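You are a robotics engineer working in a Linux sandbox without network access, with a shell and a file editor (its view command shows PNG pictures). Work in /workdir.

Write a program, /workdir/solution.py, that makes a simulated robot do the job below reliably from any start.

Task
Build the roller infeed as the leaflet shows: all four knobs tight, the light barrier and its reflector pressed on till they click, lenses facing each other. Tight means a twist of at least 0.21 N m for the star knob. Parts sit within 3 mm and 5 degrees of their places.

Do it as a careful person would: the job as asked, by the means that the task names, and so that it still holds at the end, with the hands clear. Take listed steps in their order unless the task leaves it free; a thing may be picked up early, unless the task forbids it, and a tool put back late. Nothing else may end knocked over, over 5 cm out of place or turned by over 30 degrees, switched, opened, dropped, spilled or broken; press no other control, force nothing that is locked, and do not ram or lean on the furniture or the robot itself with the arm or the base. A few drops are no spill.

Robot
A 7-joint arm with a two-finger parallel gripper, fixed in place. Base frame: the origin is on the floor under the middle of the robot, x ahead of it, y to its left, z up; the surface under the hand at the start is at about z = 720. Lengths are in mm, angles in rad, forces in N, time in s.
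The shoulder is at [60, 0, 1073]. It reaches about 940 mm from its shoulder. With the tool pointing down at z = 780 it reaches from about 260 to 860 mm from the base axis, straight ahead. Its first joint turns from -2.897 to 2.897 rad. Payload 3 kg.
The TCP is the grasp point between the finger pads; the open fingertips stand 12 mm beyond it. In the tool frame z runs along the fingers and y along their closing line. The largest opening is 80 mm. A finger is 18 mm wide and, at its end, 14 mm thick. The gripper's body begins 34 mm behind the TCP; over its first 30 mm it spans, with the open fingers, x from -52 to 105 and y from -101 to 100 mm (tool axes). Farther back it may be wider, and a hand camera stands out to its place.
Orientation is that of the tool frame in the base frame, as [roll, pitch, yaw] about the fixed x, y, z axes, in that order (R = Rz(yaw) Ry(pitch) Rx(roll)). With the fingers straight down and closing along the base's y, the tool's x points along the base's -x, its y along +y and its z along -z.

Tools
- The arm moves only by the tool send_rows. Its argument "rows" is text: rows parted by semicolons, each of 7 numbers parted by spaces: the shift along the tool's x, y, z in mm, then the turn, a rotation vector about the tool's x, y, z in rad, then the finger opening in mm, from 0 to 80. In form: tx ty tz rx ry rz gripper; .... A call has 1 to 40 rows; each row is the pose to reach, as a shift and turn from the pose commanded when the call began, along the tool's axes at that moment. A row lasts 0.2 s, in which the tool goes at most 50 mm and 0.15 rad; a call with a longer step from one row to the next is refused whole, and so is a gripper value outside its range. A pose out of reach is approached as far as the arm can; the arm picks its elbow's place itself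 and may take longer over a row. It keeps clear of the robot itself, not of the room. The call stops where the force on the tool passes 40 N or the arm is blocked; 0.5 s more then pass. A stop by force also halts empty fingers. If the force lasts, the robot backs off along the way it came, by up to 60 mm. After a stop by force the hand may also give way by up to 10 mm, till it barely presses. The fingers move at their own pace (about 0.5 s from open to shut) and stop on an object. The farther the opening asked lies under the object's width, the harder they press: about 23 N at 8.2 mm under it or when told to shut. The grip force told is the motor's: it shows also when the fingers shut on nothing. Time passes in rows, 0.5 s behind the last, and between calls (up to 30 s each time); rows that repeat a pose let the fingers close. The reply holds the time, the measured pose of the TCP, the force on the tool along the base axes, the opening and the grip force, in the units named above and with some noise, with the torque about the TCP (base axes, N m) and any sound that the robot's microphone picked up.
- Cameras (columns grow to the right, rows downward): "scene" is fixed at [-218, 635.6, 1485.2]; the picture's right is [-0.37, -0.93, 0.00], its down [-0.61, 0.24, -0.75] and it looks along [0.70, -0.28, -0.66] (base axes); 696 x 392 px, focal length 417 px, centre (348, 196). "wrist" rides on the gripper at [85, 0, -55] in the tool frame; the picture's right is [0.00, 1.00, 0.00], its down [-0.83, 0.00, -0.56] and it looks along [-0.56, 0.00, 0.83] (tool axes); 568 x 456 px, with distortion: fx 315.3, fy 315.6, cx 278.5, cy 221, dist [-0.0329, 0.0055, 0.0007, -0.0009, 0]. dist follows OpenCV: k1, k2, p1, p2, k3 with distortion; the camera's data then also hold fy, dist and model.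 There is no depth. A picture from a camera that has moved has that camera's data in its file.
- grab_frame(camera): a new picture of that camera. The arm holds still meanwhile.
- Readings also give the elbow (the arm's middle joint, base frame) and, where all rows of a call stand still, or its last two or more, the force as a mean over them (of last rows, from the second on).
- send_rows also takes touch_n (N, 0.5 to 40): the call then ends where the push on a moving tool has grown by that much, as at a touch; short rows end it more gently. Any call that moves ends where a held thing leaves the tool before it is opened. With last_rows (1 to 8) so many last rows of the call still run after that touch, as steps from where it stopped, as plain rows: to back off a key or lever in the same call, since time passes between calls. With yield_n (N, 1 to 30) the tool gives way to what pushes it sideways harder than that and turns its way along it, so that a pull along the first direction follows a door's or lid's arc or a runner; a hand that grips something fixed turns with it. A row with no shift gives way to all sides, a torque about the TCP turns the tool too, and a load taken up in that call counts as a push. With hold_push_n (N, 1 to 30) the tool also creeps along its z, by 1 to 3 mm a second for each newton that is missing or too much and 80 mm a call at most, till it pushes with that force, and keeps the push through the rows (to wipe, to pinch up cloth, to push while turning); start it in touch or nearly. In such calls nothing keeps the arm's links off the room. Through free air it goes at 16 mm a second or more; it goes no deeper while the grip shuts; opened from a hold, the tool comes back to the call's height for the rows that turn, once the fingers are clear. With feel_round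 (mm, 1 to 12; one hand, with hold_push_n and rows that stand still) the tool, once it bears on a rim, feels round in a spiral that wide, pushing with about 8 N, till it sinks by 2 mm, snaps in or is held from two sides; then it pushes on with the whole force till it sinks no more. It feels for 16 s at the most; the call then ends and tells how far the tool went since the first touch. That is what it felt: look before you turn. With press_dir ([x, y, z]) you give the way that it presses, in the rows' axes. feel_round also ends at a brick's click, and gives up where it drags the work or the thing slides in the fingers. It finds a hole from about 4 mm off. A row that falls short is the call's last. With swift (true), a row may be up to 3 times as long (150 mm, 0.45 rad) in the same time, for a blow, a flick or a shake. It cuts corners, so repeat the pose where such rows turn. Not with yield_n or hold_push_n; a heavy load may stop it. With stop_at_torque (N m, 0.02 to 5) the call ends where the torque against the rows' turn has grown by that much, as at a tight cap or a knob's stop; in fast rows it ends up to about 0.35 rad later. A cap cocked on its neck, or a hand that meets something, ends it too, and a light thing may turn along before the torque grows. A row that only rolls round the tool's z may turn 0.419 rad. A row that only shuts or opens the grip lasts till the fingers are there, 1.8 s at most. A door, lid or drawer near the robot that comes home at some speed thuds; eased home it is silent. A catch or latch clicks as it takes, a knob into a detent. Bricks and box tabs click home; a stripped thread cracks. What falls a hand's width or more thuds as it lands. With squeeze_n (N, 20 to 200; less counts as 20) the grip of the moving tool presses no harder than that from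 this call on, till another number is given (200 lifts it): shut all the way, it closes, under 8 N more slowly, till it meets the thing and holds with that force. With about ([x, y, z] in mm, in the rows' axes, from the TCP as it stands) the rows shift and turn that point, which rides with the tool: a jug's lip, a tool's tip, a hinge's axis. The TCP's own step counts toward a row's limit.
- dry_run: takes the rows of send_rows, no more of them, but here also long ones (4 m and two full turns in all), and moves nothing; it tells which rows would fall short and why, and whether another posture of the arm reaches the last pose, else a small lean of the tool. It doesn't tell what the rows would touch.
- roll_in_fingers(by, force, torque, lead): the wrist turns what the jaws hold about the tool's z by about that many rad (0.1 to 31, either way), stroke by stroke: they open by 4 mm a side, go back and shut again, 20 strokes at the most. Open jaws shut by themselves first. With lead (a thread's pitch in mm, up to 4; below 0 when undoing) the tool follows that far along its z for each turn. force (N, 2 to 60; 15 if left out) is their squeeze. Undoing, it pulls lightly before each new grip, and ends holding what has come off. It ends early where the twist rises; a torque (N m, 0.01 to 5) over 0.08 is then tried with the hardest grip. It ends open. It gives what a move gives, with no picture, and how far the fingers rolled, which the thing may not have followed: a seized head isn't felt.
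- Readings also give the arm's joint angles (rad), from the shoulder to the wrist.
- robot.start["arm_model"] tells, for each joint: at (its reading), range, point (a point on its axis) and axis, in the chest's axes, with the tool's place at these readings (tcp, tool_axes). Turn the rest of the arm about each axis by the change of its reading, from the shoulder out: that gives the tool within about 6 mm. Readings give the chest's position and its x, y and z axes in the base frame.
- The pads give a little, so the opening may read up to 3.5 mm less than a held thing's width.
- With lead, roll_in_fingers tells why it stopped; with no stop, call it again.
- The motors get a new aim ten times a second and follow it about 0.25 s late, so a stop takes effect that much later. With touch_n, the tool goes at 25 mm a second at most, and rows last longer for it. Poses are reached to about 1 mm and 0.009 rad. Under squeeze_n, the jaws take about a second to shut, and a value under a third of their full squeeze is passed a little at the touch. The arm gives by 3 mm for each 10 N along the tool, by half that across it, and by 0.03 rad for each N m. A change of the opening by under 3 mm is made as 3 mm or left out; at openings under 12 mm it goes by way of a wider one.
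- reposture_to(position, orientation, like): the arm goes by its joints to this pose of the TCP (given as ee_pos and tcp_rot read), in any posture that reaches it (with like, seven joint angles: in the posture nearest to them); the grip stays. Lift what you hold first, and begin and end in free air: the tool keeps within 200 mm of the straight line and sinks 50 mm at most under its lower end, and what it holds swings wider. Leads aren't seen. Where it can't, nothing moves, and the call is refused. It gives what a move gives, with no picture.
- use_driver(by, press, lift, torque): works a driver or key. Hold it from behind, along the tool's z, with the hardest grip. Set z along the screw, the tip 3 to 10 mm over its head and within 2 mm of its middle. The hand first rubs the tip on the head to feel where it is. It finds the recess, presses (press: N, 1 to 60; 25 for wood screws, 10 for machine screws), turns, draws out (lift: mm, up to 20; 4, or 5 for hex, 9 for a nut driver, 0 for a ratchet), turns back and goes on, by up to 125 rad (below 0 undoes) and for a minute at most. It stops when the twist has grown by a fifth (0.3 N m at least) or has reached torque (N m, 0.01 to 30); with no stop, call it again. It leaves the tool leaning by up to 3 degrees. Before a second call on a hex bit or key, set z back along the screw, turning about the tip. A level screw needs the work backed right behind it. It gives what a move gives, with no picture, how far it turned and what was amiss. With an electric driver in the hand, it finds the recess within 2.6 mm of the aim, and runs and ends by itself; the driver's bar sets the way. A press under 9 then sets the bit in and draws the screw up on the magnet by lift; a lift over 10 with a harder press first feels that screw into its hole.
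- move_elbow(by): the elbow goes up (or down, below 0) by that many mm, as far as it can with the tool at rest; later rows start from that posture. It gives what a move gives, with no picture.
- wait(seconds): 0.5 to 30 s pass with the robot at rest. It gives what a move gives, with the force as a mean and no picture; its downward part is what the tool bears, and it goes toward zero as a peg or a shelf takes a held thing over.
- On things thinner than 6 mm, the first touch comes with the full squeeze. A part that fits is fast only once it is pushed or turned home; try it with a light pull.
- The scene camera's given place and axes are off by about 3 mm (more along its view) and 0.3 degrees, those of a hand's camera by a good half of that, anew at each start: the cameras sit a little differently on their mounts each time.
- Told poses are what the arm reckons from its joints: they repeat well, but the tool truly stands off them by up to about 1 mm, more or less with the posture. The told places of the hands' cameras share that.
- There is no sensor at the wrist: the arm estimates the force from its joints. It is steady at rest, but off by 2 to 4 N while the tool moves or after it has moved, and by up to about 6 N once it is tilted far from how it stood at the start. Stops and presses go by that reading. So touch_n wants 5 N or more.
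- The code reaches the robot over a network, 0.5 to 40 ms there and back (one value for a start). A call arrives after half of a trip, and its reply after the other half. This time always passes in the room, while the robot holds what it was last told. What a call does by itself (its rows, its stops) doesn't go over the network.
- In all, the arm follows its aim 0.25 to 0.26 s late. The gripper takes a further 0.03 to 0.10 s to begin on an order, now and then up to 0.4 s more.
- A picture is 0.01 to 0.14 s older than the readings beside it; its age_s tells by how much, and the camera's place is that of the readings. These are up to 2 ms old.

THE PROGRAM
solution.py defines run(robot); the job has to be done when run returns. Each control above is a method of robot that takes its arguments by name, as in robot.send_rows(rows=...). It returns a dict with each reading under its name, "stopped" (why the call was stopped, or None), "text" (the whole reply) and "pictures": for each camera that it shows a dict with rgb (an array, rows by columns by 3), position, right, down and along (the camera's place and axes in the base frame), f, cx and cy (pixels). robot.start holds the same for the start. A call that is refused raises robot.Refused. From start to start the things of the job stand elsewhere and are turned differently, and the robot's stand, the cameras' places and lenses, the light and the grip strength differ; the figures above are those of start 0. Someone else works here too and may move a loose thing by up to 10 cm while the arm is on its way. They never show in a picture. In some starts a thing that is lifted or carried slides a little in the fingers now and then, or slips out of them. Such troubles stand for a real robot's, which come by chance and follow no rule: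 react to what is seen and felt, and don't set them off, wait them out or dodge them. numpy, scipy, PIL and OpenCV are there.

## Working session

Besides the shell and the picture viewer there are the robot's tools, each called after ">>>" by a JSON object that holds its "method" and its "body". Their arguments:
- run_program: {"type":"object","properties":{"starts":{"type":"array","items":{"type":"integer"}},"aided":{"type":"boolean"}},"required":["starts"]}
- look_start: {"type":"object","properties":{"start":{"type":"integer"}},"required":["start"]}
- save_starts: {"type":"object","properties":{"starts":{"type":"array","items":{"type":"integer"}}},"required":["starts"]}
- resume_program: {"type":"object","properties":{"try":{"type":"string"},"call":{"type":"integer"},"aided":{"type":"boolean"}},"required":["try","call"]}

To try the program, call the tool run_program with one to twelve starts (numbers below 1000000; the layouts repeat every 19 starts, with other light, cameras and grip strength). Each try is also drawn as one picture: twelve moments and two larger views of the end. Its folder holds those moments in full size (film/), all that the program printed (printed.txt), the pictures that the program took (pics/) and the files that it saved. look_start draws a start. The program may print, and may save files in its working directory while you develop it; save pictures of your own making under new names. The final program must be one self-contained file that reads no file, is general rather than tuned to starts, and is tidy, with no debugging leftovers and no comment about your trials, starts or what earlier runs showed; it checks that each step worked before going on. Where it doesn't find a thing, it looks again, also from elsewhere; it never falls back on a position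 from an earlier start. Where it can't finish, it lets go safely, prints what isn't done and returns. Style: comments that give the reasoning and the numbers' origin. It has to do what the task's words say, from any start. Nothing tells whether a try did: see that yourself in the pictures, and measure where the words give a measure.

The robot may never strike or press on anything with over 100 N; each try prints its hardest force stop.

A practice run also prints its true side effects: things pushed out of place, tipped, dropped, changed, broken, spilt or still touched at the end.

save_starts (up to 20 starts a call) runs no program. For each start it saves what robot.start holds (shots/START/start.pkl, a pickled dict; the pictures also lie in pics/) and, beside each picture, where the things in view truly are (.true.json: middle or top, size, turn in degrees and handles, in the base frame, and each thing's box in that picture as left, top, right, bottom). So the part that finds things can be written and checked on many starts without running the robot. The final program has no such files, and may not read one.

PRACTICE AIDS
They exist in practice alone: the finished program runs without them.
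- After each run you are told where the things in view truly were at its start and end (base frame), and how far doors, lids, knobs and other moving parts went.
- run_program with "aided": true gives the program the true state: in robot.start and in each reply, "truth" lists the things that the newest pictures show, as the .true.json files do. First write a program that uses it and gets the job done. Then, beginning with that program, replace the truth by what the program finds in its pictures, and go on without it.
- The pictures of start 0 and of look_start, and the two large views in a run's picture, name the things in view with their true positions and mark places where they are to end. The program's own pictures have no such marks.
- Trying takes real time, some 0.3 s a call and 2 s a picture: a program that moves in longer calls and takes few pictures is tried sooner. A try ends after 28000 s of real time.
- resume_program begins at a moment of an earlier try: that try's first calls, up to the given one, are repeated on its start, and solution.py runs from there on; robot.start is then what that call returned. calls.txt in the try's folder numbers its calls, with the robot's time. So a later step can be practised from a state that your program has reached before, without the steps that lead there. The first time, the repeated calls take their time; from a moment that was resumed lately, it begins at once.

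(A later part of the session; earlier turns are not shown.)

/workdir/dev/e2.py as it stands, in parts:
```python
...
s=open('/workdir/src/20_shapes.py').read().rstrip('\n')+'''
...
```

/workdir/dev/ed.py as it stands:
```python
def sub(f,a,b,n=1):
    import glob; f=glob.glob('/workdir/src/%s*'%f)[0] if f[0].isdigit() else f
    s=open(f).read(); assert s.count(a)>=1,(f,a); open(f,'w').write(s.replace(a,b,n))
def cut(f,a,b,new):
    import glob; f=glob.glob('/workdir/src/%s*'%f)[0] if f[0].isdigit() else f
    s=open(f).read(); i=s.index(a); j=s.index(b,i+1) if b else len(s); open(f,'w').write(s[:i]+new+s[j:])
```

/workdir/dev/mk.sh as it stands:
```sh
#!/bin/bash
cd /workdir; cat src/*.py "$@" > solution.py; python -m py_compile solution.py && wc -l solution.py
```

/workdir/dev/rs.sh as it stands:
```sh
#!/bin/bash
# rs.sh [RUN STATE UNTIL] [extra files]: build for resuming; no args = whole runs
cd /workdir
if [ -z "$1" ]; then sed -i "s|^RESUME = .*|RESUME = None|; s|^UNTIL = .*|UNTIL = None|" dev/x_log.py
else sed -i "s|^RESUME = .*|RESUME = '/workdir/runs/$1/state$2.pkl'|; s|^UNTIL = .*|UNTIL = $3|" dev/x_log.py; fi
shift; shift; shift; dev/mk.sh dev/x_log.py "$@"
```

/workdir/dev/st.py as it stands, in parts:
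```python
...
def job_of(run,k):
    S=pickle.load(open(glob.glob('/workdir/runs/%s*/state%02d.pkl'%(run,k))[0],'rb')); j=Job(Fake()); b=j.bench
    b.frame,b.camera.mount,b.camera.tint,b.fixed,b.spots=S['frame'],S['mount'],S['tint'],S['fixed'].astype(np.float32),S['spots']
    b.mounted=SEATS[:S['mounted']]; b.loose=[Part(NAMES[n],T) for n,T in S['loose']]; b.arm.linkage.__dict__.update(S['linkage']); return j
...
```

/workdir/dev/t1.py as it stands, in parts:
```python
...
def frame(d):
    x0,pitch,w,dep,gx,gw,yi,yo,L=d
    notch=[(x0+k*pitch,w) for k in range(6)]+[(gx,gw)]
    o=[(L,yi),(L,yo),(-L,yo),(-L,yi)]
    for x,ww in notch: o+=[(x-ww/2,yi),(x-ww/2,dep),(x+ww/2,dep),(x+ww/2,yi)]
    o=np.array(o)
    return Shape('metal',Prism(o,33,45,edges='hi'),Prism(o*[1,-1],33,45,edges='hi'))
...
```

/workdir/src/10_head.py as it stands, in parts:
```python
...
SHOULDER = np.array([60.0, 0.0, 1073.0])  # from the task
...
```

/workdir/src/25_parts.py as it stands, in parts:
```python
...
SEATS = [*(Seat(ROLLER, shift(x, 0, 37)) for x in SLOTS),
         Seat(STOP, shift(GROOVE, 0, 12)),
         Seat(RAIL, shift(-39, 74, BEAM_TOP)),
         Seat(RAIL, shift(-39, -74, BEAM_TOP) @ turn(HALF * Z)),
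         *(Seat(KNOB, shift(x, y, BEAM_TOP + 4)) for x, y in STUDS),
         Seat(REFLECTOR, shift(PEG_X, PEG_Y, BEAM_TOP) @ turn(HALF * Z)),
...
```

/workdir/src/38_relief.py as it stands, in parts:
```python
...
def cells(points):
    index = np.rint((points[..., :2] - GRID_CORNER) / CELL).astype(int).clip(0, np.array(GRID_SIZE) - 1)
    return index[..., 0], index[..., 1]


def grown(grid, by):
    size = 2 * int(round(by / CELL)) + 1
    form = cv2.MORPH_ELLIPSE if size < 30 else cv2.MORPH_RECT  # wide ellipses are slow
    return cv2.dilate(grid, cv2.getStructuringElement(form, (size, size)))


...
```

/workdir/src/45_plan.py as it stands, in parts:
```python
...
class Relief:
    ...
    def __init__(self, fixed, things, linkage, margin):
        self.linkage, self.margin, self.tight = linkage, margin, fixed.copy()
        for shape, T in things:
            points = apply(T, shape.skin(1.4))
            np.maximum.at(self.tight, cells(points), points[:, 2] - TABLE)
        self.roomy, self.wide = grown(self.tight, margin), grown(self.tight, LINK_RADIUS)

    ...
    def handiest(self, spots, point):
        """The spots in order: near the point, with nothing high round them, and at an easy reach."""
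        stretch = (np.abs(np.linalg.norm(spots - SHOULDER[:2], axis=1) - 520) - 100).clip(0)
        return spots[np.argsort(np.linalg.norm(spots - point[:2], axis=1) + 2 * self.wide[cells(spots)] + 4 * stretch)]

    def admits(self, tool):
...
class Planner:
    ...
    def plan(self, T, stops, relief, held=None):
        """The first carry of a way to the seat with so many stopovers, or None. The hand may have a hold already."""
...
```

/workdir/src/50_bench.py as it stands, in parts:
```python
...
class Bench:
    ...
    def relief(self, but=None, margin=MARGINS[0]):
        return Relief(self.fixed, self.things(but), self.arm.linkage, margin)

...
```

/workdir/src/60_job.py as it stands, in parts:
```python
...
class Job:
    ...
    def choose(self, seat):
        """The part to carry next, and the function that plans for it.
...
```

```bash
cd /workdir; cat src/60_job.py
```

```text
# ---------------------------------------------------------------------------
# The job.
# ---------------------------------------------------------------------------

TRIES = 16  # for one seat. A part needs up to three carries, and each slip as many again
IN_PLACE = 4.0  # mm. A part that isn't home stands at least 9 mm proud
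LOBE = HALF / 5  # the jaws fit a knob's star at every such turn
KNOB_GRIP = 42.0  # the TCP over a knob's seat: the fingertips then pass over the rail's flange
# Squeezed so, the jaws slide over the lobes at about 0.5 N m: twice the task's twist, and
# well under what the thread bears.
KNOB_SQUEEZE = 25
KNOB_TWIST = 0.35  # N m: the task's 0.21, and what the arm's reading of it may be off by


def seat_of(part):
    return next(seat for seat in SEATS if seat.kind is part.kind)


class Job:
    def __init__(self, robot):
        self.bench = Bench(robot)
        self.arm = self.bench.arm
        self.part = self.hold = None  # what the hand holds, and how
        self.misses = 0  # the setbacks with this hold
        self.focus = None  # where the work is going on
        self.blocked = []  # poses that the tool failed to get to

    def build(self):
        self.bench.explore()
        for seat in SEATS:
            self.fill(seat)

    def fill(self, seat):
        """Works on one seat till a picture shows its part in place, and it is fast where it should be."""
        bench, upset, self.blocked = self.bench, False, []
        for _ in range(TRIES):
            try:
                if upset:
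                    self.recover()
                upset, part = False, self.occupant(seat)
                if part and (part.fast or seat.kind in (ROLLER, STOP, RAIL)):
                    bench.loose.remove(part)
                    bench.mounted.append(seat)
                    return
                if part and seat.kind is KNOB:
                    self.screw(part, seat)
                else:
                    self.carry(seat)
            except (Setback, bench.robot.Refused) as why:
                print(f"{seat.kind.name}: {why}")
                upset = True
        raise Setback(f"no try with the {seat.kind.name} worked")

    def occupant(self, seat):
        """The part that sits in the seat, if any. A knob does once it stands on its stud."""
        T = self.bench.frame @ seat.pose
        for part in self.bench.loose:
            if part.kind is seat.kind and part is not self.part:
                off = inverse(T) @ part.pose
                if (np.hypot(*off[:2, 3]) < IN_PLACE and abs(off[2, 3]) < 9 and off[2, 2] > 0.99 if part.kind is KNOB
                        else part.kind.shape.apart(part.pose, T) < IN_PLACE):
                    return part
        return None

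    def recover(self):
        """After a setback: keeps what the hand still holds, or else backs off and looks round."""
        arm = self.arm
        if self.part and self.grips():
            self.misses += 1
            if self.misses == 2:
                self.bench.check_frame(self.part, self.hold)
            return
        if self.part:
            self.bench.loose.remove(self.part)
            self.part, self.focus = None, arm.tool[:3, 3]
        elif arm.opening == 0:
            arm.set_jaws(arm.gap + 10)
        arm.back_off(touch_n=15)
        self.bench.search(self.focus)

    def grips(self):
        """Whether the opening suits the held width; the pads give by up to 3.5 mm."""
        return max(1.2, self.hold.width - 4.5) < self.arm.gap < self.hold.width + 2.2

    # Choosing.

    def plan(self, parts, seat, least=0, spots=None):
        """(part, move) for the part that gets to the seat with the fewest stopovers, or None."""
        bench, relief = self.bench, functools.cache(self.bench.relief)
        spots = bench.spots if spots is None else spots
        for margin in MARGINS:
            planners = [Planner(seat, bench.frame, relief(part, margin), relief(part, MARGINS[0]), spots, self.blocked)
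                        for part in parts]
            for stops, (part, planner) in itertools.product(range(least, 4), zip(parts, planners)):
                if move := planner.plan(part.pose, stops, planner.relief, self.hold if part is self.part else None):
                    return part, move
        return None

    def clearing(self, part, point):
        """The function that plans how a part gets out of the way round a point."""
        spots = self.bench.spots[np.linalg.norm(self.bench.spots - point[:2], axis=1) > 170]
        return lambda: self.plan([part], seat_of(part), 1, spots)

    def choose(self, seat):
        """The part to carry next, and the function that plans for it.

        A part that the seat's own part would wall in is cleared away first, and so is one that
        leaves the hand no room. One that has fallen on the frame goes before its like.
        """
        bench, place = self.bench, apply(self.bench.frame, seat.pose[:3, 3])
        for part in bench.near(place, 150):
            if part.kind is not seat.kind:
                bench.mounted.append(seat)
                walled_in = not self.plan([part], seat_of(part))
                bench.mounted.pop()
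                if walled_in and self.clearing(part, place)():
                    return part, self.clearing(part, place)
        parts = [p for p in bench.near(place) if p.kind is seat.kind]
        fallen = [p for p in parts if (np.abs(apply(inverse(bench.frame), p.middle)[:2]) < (155, 90)).all()]
        self.focus = parts[0].middle if parts else place
        if not parts:
            raise Setback("none is to be seen")
        if planned := self.plan(fallen, seat) or self.plan(parts, seat):
            return planned[0], lambda: self.plan([planned[0]], seat)
        for point in (parts[0].middle, place):
            for other in bench.near(point, 150):
                bench.loose.remove(other)
                hinders = other is not parts[0] and self.plan(parts[:1], seat)
                bench.loose.append(other)
                if hinders and self.clearing(other, point)():
                    return other, self.clearing(other, point)
        return parts[0], lambda: self.plan(parts[:1], seat)  # a closer look may show more room

    # Carrying.

    def carry(self, seat):
        """Takes a part one carry nearer to its seat."""
        if self.part is None:
            move = self.take(*self.choose(seat))
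            if move is None:
                return
        else:
            self.part.pose = self.arm.tool @ inverse(self.hold.pose)
            own = seat if seat.kind is self.part.kind else seat_of(self.part)
            planned = self.misses < 5 and self.plan([self.part], own, int(self.misses > 2 or own is not seat))
            if not planned:
                self.put_down()
                raise Setback("it had to be put down anyhow")
            move = planned[1]
        self.deliver(move, seat)

    def take(self, part, plan):
        """Looks at the part, plans, grips and lifts it. Returns the move, or None if the part holds fast."""
        bench, arm = self.bench, self.arm
        self.focus = part.middle
        planned = plan()
        heading = bearing((part.pose @ planned[1].hold.coming)[:3, 1]) - QUARTER if planned else None
        views = [bench.look_at(part.middle, 190, 0.55, heading, part)]
        if not bench.confirm(part, views):
            raise Setback("it isn't where it was")
        if part.kind in (REFLECTOR, BARRIER):
            bench.read_marks(part, views[0])
        planned = plan()
        if not planned:
            if not self.blocked:
                self.drag(part, plan)
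            self.blocked.clear()
            raise Setback("the hand has no room to take it")
        move = planned[1]
        arm.opening = move.take
        self.blocked.append(part.pose @ move.hold.coming)  # till the hand has got there
        tool = part.pose @ move.hold.coming
        back = bench.relief(margin=4).standoff(tool, move.take)
        bench.travel(tool @ shift(z=-back))
        views.append(bench.look())
        if bench.covered(part, views[-1].eye) < 0.6 and not bench.confirm(part, views):
            raise Setback("it isn't where it was")
        tool = part.pose @ move.hold.coming
        if arm.follow([*divided([arm.aim, tool @ shift(z=8 - back), tool], 5, 0.1), tool], touch_n=8):
            arm.line(tool, 3, touch_n=8)  # the force reading drifts, so one touch may be false
        off = six_of(inverse(tool) @ arm.tool)
        if off[2] < -3:
            raise Setback("the hand met something on its way down")
        arm.set_jaws(0, squeeze_n=200)
        # The pads have centred the part and turned it flat to themselves.
        self.part, self.misses, part.doubts = part, 0, 0
        self.hold = move.hold._replace(pose=move.hold.pose @ nudge(off * [1, 0, 1, 0, 1, 0]))
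        if not self.grips():
            self.part = None
            raise Setback("the jaws didn't close on it as they should")
        self.blocked.pop()
        return move if self.lift(14, move) else None

    def drag(self, part, plan):
        """Draws a part a stroke toward where there is a plan for it.

        That frees it from what it lies against, brings it within reach, or tips a rail from its flange
        onto its base.
        """
        start, relief = part.pose, self.bench.relief(part, 0)
        skin = apply(start, part.kind.shape.skin(3))
        top = skin[skin[:, 2] > skin[:, 2].max() - 1].mean(0)
        headings = [bearing(T[:3, np.abs(T[2, :3]).argmin()]) for T in (start, self.bench.frame)]
        for far, heading, quarters in itertools.product((30, 90), headings, range(4)):
            way = turn(Z * (heading + quarters * QUARTER))[:3, 0]
            rooms = [relief.room(relief.tight, skin + by * way) for by in range(0, far + 1, 10)]
            if min(rooms) < min(rooms[0], 0) - 4 or part.kind is ROLLER and abs(way @ start[:3, 1]) > 0.5:
                continue  # something is in its way, or it would have to skid
            part.pose = shift(*far * way) @ start
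            if part.kind is RAIL and way @ start[:3, 2] < -0.9:
                part.pose = RAIL.snapped(turned_about(start, apply(start, [0, -16, 0]), QUARTER * np.cross(Z, way)))[0]
            helps, part.pose = plan(), start
            if helps and self.stroke(top, way, relief):
                return

    def stroke(self, point, way, relief):
        """Presses the shut fingertips on a point and draws them along by their own breadth, if there is room."""
        arm = self.arm
        for lean, side in itertools.product((0, 0.4, 0.8), (QUARTER, -QUARTER, 0, HALF)):
            axes = turn(lean * turn(Z * radial(point))[:3, :3] @ -Y) @ down(bearing(way) + side)
            tips = apply(axes, fingers(0).corners)
            tool = shift(*point - tips[tips[:, 2] < tips[:, 2].min() + 1].mean(0)) @ axes
            if relief.finger_room(tool, 0, -1) > 0 and relief.admits(tool):
                arm.set_jaws(0)
                self.bench.travel(shift(z=15) @ tool)
                arm.line(shift(z=-1) @ tool, 2, touch_n=8)
                arm.press([*[arm.aim] * 5, *divided([arm.aim, shift(*28 * way) @ arm.aim], 2, 1)], 10)
                arm.back_off()
                return True
        return False

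    def lift(self, by, move):
        """Lifts the held part with a light pull. If it holds fast, lets go and returns False."""
        arm, height = self.arm, self.arm.tool[2, 3]
        if arm.line(shift(z=by) @ arm.aim, 5, touch_n=12) and arm.tool[2, 3] < height + 6:
            self.part.fast = self.part.kind in (REFLECTOR, BARRIER)
            self.release(self.arm.gap + 8, shift(z=height - arm.tool[2, 3]) @ arm.tool @ inverse(self.hold.pose))
            return False
        return True

    def release(self, opening, T):
        """Lets go of the part at T, backs off and checks that it stays there."""
        part, arm = self.part, self.arm
        part.pose, self.part, self.focus = T, None, T[:3, 3]
        arm.set_jaws(opening)
        arm.back_off(self.bench.relief(margin=4).standoff(arm.aim, opening))
        if not self.bench.confirm(part, [self.bench.look()]):
            raise Setback("it didn't stay as it was set down")

    def put_down(self):
        """Sets the held part down on open bench, however it sits in the fingers, and lets go."""
        bench, arm, part = self.bench, self.arm, self.part
        relief, load = bench.relief(part), carried(part.kind, self.hold)
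        height = max(load[:, 2].max(), 15)
        for spot, swing in itertools.product(relief.handiest(bench.spots, arm.aim[:3, 3]), np.arange(-2, 3)):
            tool = shift(*spot, TABLE + height) @ down(radial([*spot, 0]) + MID_HEADING + 0.7 * swing)
            footprint = apply(tool, np.r_[load, fingers(80).skin(6)])
            if not relief.roomy[cells(footprint)].any() and relief.admits(tool):
                bench.travel(shift(z=10) @ tool, part, self.hold)
                arm.line(shift(z=12 - height) @ tool, 3, touch_n=8)
                self.blocked.clear()
                return self.release(80, arm.tool @ inverse(self.hold.pose))
        raise Setback("no place to set it down")

    def see_hold(self, view):
        """Refits the part in the fingers, where it can only slide and turn flat on the pads.

        One view tells some of these moves poorly, so the hold stays nearly as it is unless another
        fits clearly better.
        """
        shape, tool, others = self.part.kind.shape, self.arm.tool, self.bench.things(self.part)
        T, ray = inverse(self.hold.pose), unit(self.part.middle - view.eye)
        across = unit(np.cross(tool[:3, 1], ray))
        sight = pose(self.part.middle, np.c_[across, np.cross(ray, across), ray])
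        found = kept = fit([view], shape, tool @ T, (1, 0.4, 0.1, 0.004, 0.004, 0.004), sight, WIDE, others)
        if kept.tried < 15:
            return
        slides = [(shift(x), WIDE) for x in (0, 5, -5, 10, -10)]
        slides += [(turn(Y * angle) @ shift(z=z), COARSE) for angle in (0, 0.2, -0.2, 0.4, -0.4) for z in (0, 6)]
        for slide, rounds in slides:
            slid = fit([view], shape, tool @ slide @ T, (2, 0.3, 2, 0.01, 0.1, 0.01), tool, rounds, others)
            slid = slid._replace(share=slid.share * min(1.25 * slid.tried / kept.tried, 1))
            if slid.share > max(found.share, kept.share + 0.1):
                found = slid
            if found.share > 0.9:  # no other can be clearly better
                break
        if found.share < FAIR:
            raise Setback("how it sits in the fingers can't be told")
        self.part.pose = found.pose
        self.hold = self.hold._replace(pose=inverse(found.pose) @ tool)

    def line_up(self, move):
        """Brings the held part just over its goal. Returns the goal as the last picture shows it."""
        bench, arm, part = self.bench, self.arm, self.part
        rise, goal = part.kind.rise + 4 if move.seated else 8, move.goal
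        most_lean = part.kind.lean if move.seated else MOST_LEAN + 0.05
        relief = bench.relief(part, 0)
        self.blocked.append(goal @ self.hold.pose)  # till the hand has got there
        tool = goal @ self.hold.pose
        sag = apply(goal, part.kind.shape.corners)[:, 2].min() - apply(tool, carried(part.kind, self.hold))[:, 2].min()
        bench.travel(shift(z=rise + sag) @ tool, part, self.hold)
        self.blocked.pop()
        for _ in range(4 if self.hold.firm else 0):  # a part that droops comes level as it is set down
            view, part.pose = bench.look(), arm.tool @ inverse(self.hold.pose)
            self.see_hold(view)
            if move.seated:
                goal = bench.frame_in(view) @ inverse(bench.frame) @ move.goal
            tool = goal @ self.hold.pose
            if angle_between(tool[:3, 2], -Z) > most_lean or not relief.admits(tool):
                raise Setback("it has turned in the fingers")
            off = part.kind.shape.apart(part.pose, shift(z=rise) @ goal)
            if arm.line(shift(z=rise) @ tool, 8, touch_n=15):
                raise Setback("it met something on its way down")
            if off < 2:
                break
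        return goal

    def over(self, goal):
        """How far the held part stands over its goal."""
        return self.arm.tool[2, 3] - (goal @ self.hold.pose)[2, 3]

    def lower(self, goal, expected):
        """Lowers the held part till it touches, which should be about so far over its goal."""
        for _ in range(2):  # the force reading drifts, so one touch may be false
            self.arm.line(shift(z=-5) @ goal @ self.hold.pose, 2, touch_n=6)
            if self.over(goal) < expected + IN_PLACE:
                break

    def feel_in(self, force):
        """Feels round for the way in, and pushes the part down it. Returns whether it clicked."""
        self.arm.press([self.arm.aim] * 3, force, feel_round=3)
        return "snap" in self.arm.reply["text"].partition("heard")[2]

    def deliver(self, move, seat):
        """Sets the held part down, or into its seat."""
        part, kind = self.part, self.part.kind
        if move.seated and kind is KNOB:
            headings = self.free_turn(part, seat)
            heading = bearing((move.goal @ self.hold.pose)[:3, 1]) - QUARTER
            move = move._replace(goal=move.goal @ turn(Z * (headings[0] - heading)))
        goal = self.line_up(move)
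        if not move.seated:
            self.lower(goal, 1.5)
            home = self.over(goal) < 6
        elif kind is KNOB:
            self.lower(goal, 6.5)
            home = self.start_thread(goal, headings)
        elif kind in (REFLECTOR, BARRIER):
            self.lower(goal, 11)
            part.fast = home = self.feel_in(22) or self.feel_in(32)
        else:
            self.lower(goal, 0)
            if self.over(goal) > IN_PLACE:
                self.feel_in(10)
            home = self.over(goal) < IN_PLACE
        if home:
            T = self.arm.tool @ inverse(self.hold.pose)
            self.release(move.leave, T if move.seated and kind is KNOB else goal)
        elif self.lift(kind.rise, move):
            if not move.seated:  # something unforeseen lies there
                self.blocked.append(goal @ self.hold.pose)
            raise Setback("it didn't go home")

    # The knobs.

    def free_turn(self, knob, seat):
        """The longest clockwise run of headings, a quarter lobe apart, at which the hand has room on this knob."""
        place = apply(self.bench.frame @ seat.pose, KNOB_GRIP * Z)
        headings = radial(place) + MID_HEADING - LOBE / 4 * np.arange(-16, 17)
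        for margin in MARGINS:
            relief = self.bench.relief(knob, margin)
            runs = itertools.groupby(headings, lambda heading: relief.admits(shift(*place) @ down(heading)))
            run = max((list(run) for free, run in runs if free), key=len, default=[])
            if len(run) > 8:
                return run[max(len(run) - 25, 0) // 2:][:25]
        raise Setback("the hand has no room to turn it")

    def twist(self, axis, angle, **options):
        """Turns the hand clockwise about an upright axis through a point."""
        arm = self.arm
        rows = [turned_about(arm.aim, axis, -Z * a) for a in spaced(0, angle, 0.14)[1:]]
        return arm.follow(rows, free=False, **options)

    def start_thread(self, goal, headings):
        """Gives the knob its first turn on the stud. Returns whether the thread has caught."""
        self.arm.set_jaws(0, squeeze_n=KNOB_SQUEEZE)
        self.twist(goal[:3, 3], headings[0] - headings[-1])
        return self.over(goal) < 9

    def see_star(self, knob, seat):
        """Refits a knob on its stud. Returns its height over its seat."""
        view, others, T = self.bench.look(), self.bench.things(knob), self.bench.frame @ seat.pose
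        found = max((fit([view], KNOB.shape, T @ shift(z=z) @ turn(Z * k * 2 * LOBE / 3), (1, 1, 3, 0.01, 0.01, 0.3),
                         others=others) for z in (0, 5) for k in range(3)), key=lambda f: f.share)
        if not credible([view], KNOB.shape, found, others):
            raise Setback("it isn't on its stud")
        knob.pose = found.pose
        return found.pose[2, 3] - T[2, 3]

    def screw(self, knob, seat):
        """Runs the knob down its stud, stroke by stroke, till the twist rises and a firm stroke leaves it behind."""
        bench, arm = self.bench, self.arm
        headings, opening = self.free_turn(knob, seat), 46
        stroke = (len(headings) - 5) // 4 * LOBE
        place = apply(bench.frame @ seat.pose, KNOB_GRIP * Z)
        self.focus = place

        def start():
            return shift(*place) @ down(headings[0] - (headings[0] - bearing(knob.pose[:3, 1])) % LOBE)

        def turn_by(angle, **options):
            arm.follow(divided(sweep(arm.aim, start(), 10, 0.1), 10, 0.14))
            arm.line(start())
            arm.set_jaws(0, squeeze_n=KNOB_SQUEEZE)
            stopped = self.twist(place, angle, **options)
            arm.set_jaws(opening)
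            return stopped

        arm.opening = opening
        bench.travel(shift(z=25) @ start())
        height = self.see_star(knob, seat)
        arm.line(shift(z=25) @ start())
        if arm.line(start(), 5, touch_n=10):
            raise Setback("the hand met something on its way down")
        for _ in range(8):
            strokes = int((max(height, 0) + 1) * 2 * np.pi / stroke) + 1  # the pitch is 1 mm
            twisted = any(turn_by(stroke, stop_at_torque=KNOB_TWIST) for _ in range(strokes))
            self.see_star(knob, seat)
            before = knob.pose
            turn_by(0.7)
            height = self.see_star(knob, seat)
            followed = (0.28 - turn_of(inverse(before) @ knob.pose)[2]) % (2 * LOBE) - 0.28
            if twisted and followed < 0.5 and height < 1.5:
                knob.fast = True
                arm.back_off()
                return
        raise Setback("it doesn't get tight")

    # Leaving.

    def leave(self):
        """Sets down what is still held, and takes the hand clear."""
        arm = self.arm
        with contextlib.suppress(Setback):
            if self.part and self.grips():
                self.put_down()
        if arm.opening == 0:  # it must be let go where it is: gently, on whatever lies below
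            if self.part and self.grips():
                arm.line(shift(z=TABLE - arm.aim[2, 3]) @ arm.aim, 5, touch_n=6)
            arm.set_jaws(min(arm.gap + 10, 80))
            arm.back_off()
        self.bench.travel(aloft(radial(arm.aim[:3, 3])))


def run(robot):
    job = Job(robot)
    for step in (job.build, job.leave):
        try:
            step()
        except (Setback, robot.Refused) as why:
            print(f"Stopped: {why}.")
    undone = [seat.kind.name for seat in SEATS[len(job.bench.mounted):]]
    print("Not mounted: " + ", ".join(undone) + "." if undone else "The roller infeed is built.")
```

```bash
cd /workdir; cat dev/t70.py; cat dev/st.py; cat dev/t69.py; ls runs | tail -20
```

```text
from st import *
import sys,os
# every saved state: is there a plan for the seat's part, and how long does it take
k0=int(sys.argv[1]); n=0; T0=time.time()
for d in sorted(glob.glob('/workdir/runs/04[56]_*'))[k0::2]:
    run=d.split('/')[-1]
    for k in (0,4,5,6,7,8,9,10,11,12,13,14):
        if not os.path.exists(d+'/state%02d.pkl'%k): continue
        j=job_of(run,k); t=time.time(); part,plan=j.choose(SEATS[k]); r=plan(); n+=1
        if not r or time.time()-t>8 or (k<9 and not r[1].seated): print(run,k,part.kind.name,'%.0fs'%(time.time()-t),r and (r[1].seated,r[1].hold.width,r[1].goal[:2,3].round()),flush=True)
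print(n,'%.0f'%(time.time()-T0))
from rv import *
START=pickle.load(open('/workdir/shots/0/start.pkl','rb'))
class Fake: start=START
def job_of(run,k):
    S=pickle.load(open(glob.glob('/workdir/runs/%s*/state%02d.pkl'%(run,k))[0],'rb')); j=Job(Fake()); b=j.bench
    b.frame,b.camera.mount,b.camera.tint,b.fixed,b.spots=S['frame'],S['mount'],S['tint'],S['fixed'].astype(np.float32),S['spots']
    b.mounted=SEATS[:S['mounted']]; b.loose=[Part(NAMES[n],T) for n,T in S['loose']]; b.arm.linkage.__dict__.update(S['linkage']); return j
def show(b,H=None,top=150):
    B=b.facing(); j,i=np.meshgrid(np.arange(650),np.arange(400)); c=cells(apply(B,np.dstack([j*2-650,420-i*2,0*i])))
    H=(Relief(b.fixed,b.things(),None,8).tight if H is None else H)[c]; im=cv2.applyColorMap((H.clip(0,top)*255/top).astype(np.uint8),cv2.COLORMAP_TURBO); im[H<1]=0
    return im
from st import *
j=job_of('046_start127',5); b=j.bench; im=show(b,top=80); B=b.facing()
for s in b.spots:
    q=apply(inverse(B),[*s,720]); cv2.circle(im,(int((q[0]+650)/2),int((420-q[1])/2)),1,(255,255,255),-1)
q=apply(inverse(B),[253,578,720]); cv2.circle(im,(int((q[0]+650)/2),int((420-q[1])/2)),5,(0,0,255),1)
cv2.imwrite('/workdir/v/a.png',cv2.resize(im,None,fx=1.6,fy=1.6))
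041_start113
042_start113
043_start113
044_start113
045_start116
045_start117
045_start118
045_start119
045_start120
045_start121
045_start122
045_start123
046_start123
046_start124
046_start125
046_start126
046_start127
046_start128
046_start129
046_start130
```

```bash
cd /workdir/dev; cat > /tmp/e.py <<'EOF'
from ed import *
sub('45','''        self.linkage, self.margin, self.tight = linkage, margin, fixed.copy()
''','''        self.linkage, self.margin, self.fixed, self.tight = linkage, margin, fixed, fixed.copy()
''')
sub('45','''        """The spots in order: near the point, with nothing high round them, and at an easy reach."""
        stretch = (np.abs(np.linalg.norm(spots - SHOULDER[:2], axis=1) - 520) - 100).clip(0)
        return spots[np.argsort(np.linalg.norm(spots - point[:2], axis=1) + 2 * self.wide[cells(spots)] + 4 * stretch)]
''','''        """The spots in order: near the point, at an easy reach, and with nothing high round them.

        The fixed things count more, and from farther off, as stereo gives their heights only roughly.
        """
        stretch = (np.abs(np.linalg.norm(spots - SHOULDER[:2], axis=1) - 520) - 100).clip(0)
        crowding = (2 * self.wide + 5 * grown(self.fixed.clip(0, 50), 90))[cells(spots)]
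        return spots[np.argsort(np.linalg.norm(spots - point[:2], axis=1) + 4 * stretch + crowding)]
''')
EOF
PYTHONPATH=. python /tmp/e.py; cd ..; dev/rs.sh; cd dev; cat > /tmp/t.py <<'EOF'
from st import *
j=job_of('046_start127',5); t=time.time(); part,plan=j.choose(SEATS[5]); r=plan(); print(time.time()-t, part.middle, r[1].seated, r[1].goal[:3,3])
EOF
PYTHONPATH=. python /tmp/t.py; (PYTHONPATH=. timeout 500 python t70.py 0 > /tmp/o0 & PYTHONPATH=. timeout 500 python t70.py 1 > /tmp/o1; wait); cat /tmp/o0 /tmp/o1
```

```text
2303 solution.pyTraceback (most recent call last):
  File "/tmp/t.py", line 1, in <module>
    from st import *
  File "/workdir/dev/st.py", line 1, in <module>
    from rv import *
  File "/workdir/dev/rv.py", line 1, in <module>
    from sv import *
  File "/workdir/dev/sv.py", line 1, in <module>
    from lib import *
  File "/workdir/dev/lib.py", line 3, in <module>
    from mont import mont
  File "/workdir/dev/mont.py", line 1, in <module>
    import sys,cv2,numpy as np,pickle
ModuleNotFoundError: No module named 'cv2'
Traceback (most recent call last):
  File "/workdir/dev/t70.py", line 1, in <module>
    from st import *
  File "/workdir/dev/st.py", line 1, in <module>
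    from rv import *
  File "/workdir/dev/rv.py", line 1, in <module>
    from sv import *
  File "/workdir/dev/sv.py", line 1, in <module>
    from lib import *
  File "/workdir/dev/lib.py", line 3, in <module>
    from mont import mont
  File "/workdir/dev/mont.py", line 1, in <module>
    import sys,cv2,numpy as np,pickle
ModuleNotFoundError: No module named 'cv2'
Traceback (most recent call last):
  File "/workdir/dev/t70.py", line 1, in <module>
    from st import *
  File "/workdir/dev/st.py", line 1, in <module>
    from rv import *
  File "/workdir/dev/rv.py", line 1, in <module>
    from sv import *
  File "/workdir/dev/sv.py", line 1, in <module>
    from lib import *
  File "/workdir/dev/lib.py", line 3, in <module>
    from mont import mont
  File "/workdir/dev/mont.py", line 1, in <module>
    import sys,cv2,numpy as np,pickle
ModuleNotFoundError: No module named 'cv2'
```

```bash
cd /workdir/dev; echo $PYTHONPATH; cp /tmp/t.py t71.py; python t71.py; (timeout 500 python t70.py 0 > /tmp/o0 & timeout 500 python t70.py 1 > /tmp/o1; wait); cat /tmp/o0 /tmp/o1
```

```text
2.034116268157959 [432.25 601.16 735.  ] False [250. 580. 735.]
045_start116 8 guide rail 2s None
046_start127 5 roller 3s (False, 7.8, array([250., 580.]))
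046_start129 6 star knob 1s (False, 41.4, array([693., 149.]))
89 50
045_start117 6 star knob 1s (False, 41.4, array([537.,  86.]))
046_start128 6 star knob 1s (False, 41.4, array([620., 214.]))
046_start130 5 roller 1s (False, 7.8, array([640., 160.]))
84 47
```

```bash
cd /workdir/dev; python t69.py; cat > t71.py <<'EOF'
from st import *
j=job_of('046_start127',5); b=j.bench; part,plan=j.choose(SEATS[5]); r=b.relief(part); s=r.handiest(b.spots,part.middle)
print(part.middle, b.frame[:3,3], len(s)); print(s[:30].tolist())
EOF
python t71.py
```

```text
[432.25 601.16 735.  ] [498.14 300.96 720.22] 236
[[430.0, 430.0], [400.0, 400.0], [430.0, 400.0], [460.0, 340.0], [490.0, 340.0], [460.0, 430.0], [520.0, 340.0], [430.0, 310.0], [430.0, 370.0], [460.0, 310.0], [460.0, 370.0], [400.0, 370.0], [490.0, 310.0], [370.0, 370.0], [520.0, 310.0], [430.0, 340.0], [550.0, 310.0], [400.0, 340.0], [370.0, 340.0], [430.0, 280.0], [400.0, 280.0], [460.0, 280.0], [490.0, 280.0], [340.0, 340.0], [520.0, 280.0], [310.0, 340.0], [550.0, 280.0], [400.0, 310.0], [370.0, 310.0], [430.0, 250.0]]
```

View /workdir/v/a.png

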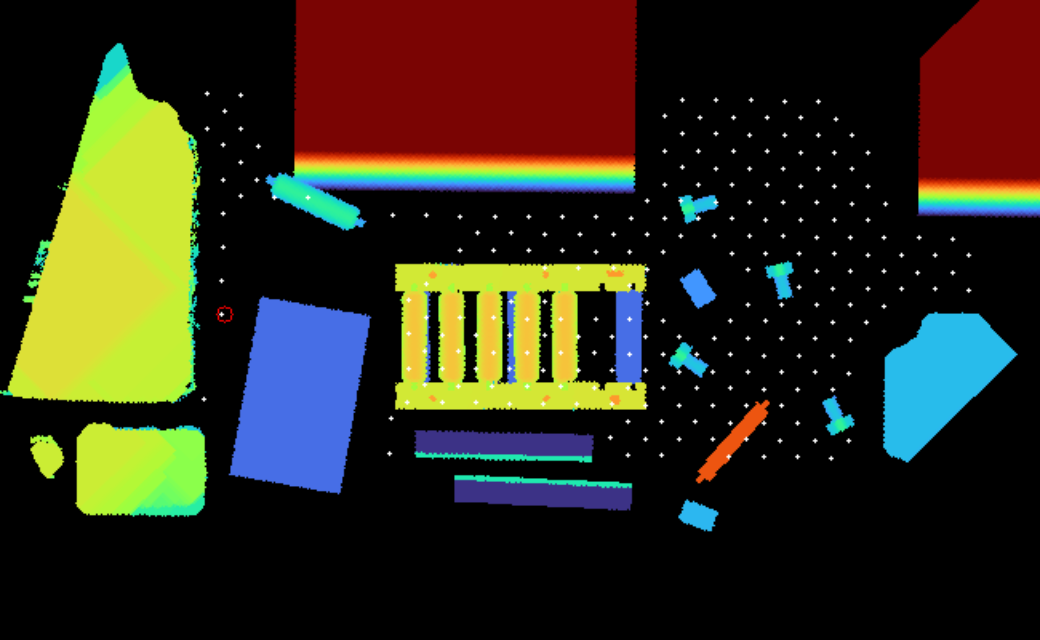

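```bash
cd /workdir/dev; cat > /tmp/e.py <<'EOF'
from ed import *
sub('45','2 * self.wide + 5 * grown(self.fixed.clip(0, 50), 90)','2 * self.wide + 10 * grown(self.fixed.clip(0, 50), 60)')
EOF
PYTHONPATH=.:$PYTHONPATH python /tmp/e.py; cp /tmp/t.py t71.py; python t71.py; cd ..; dev/rs.sh
```

```text
1.818556308746338 [432.25 601.16 735.  ] False [670.  70. 735.]
2303 solution.py
```

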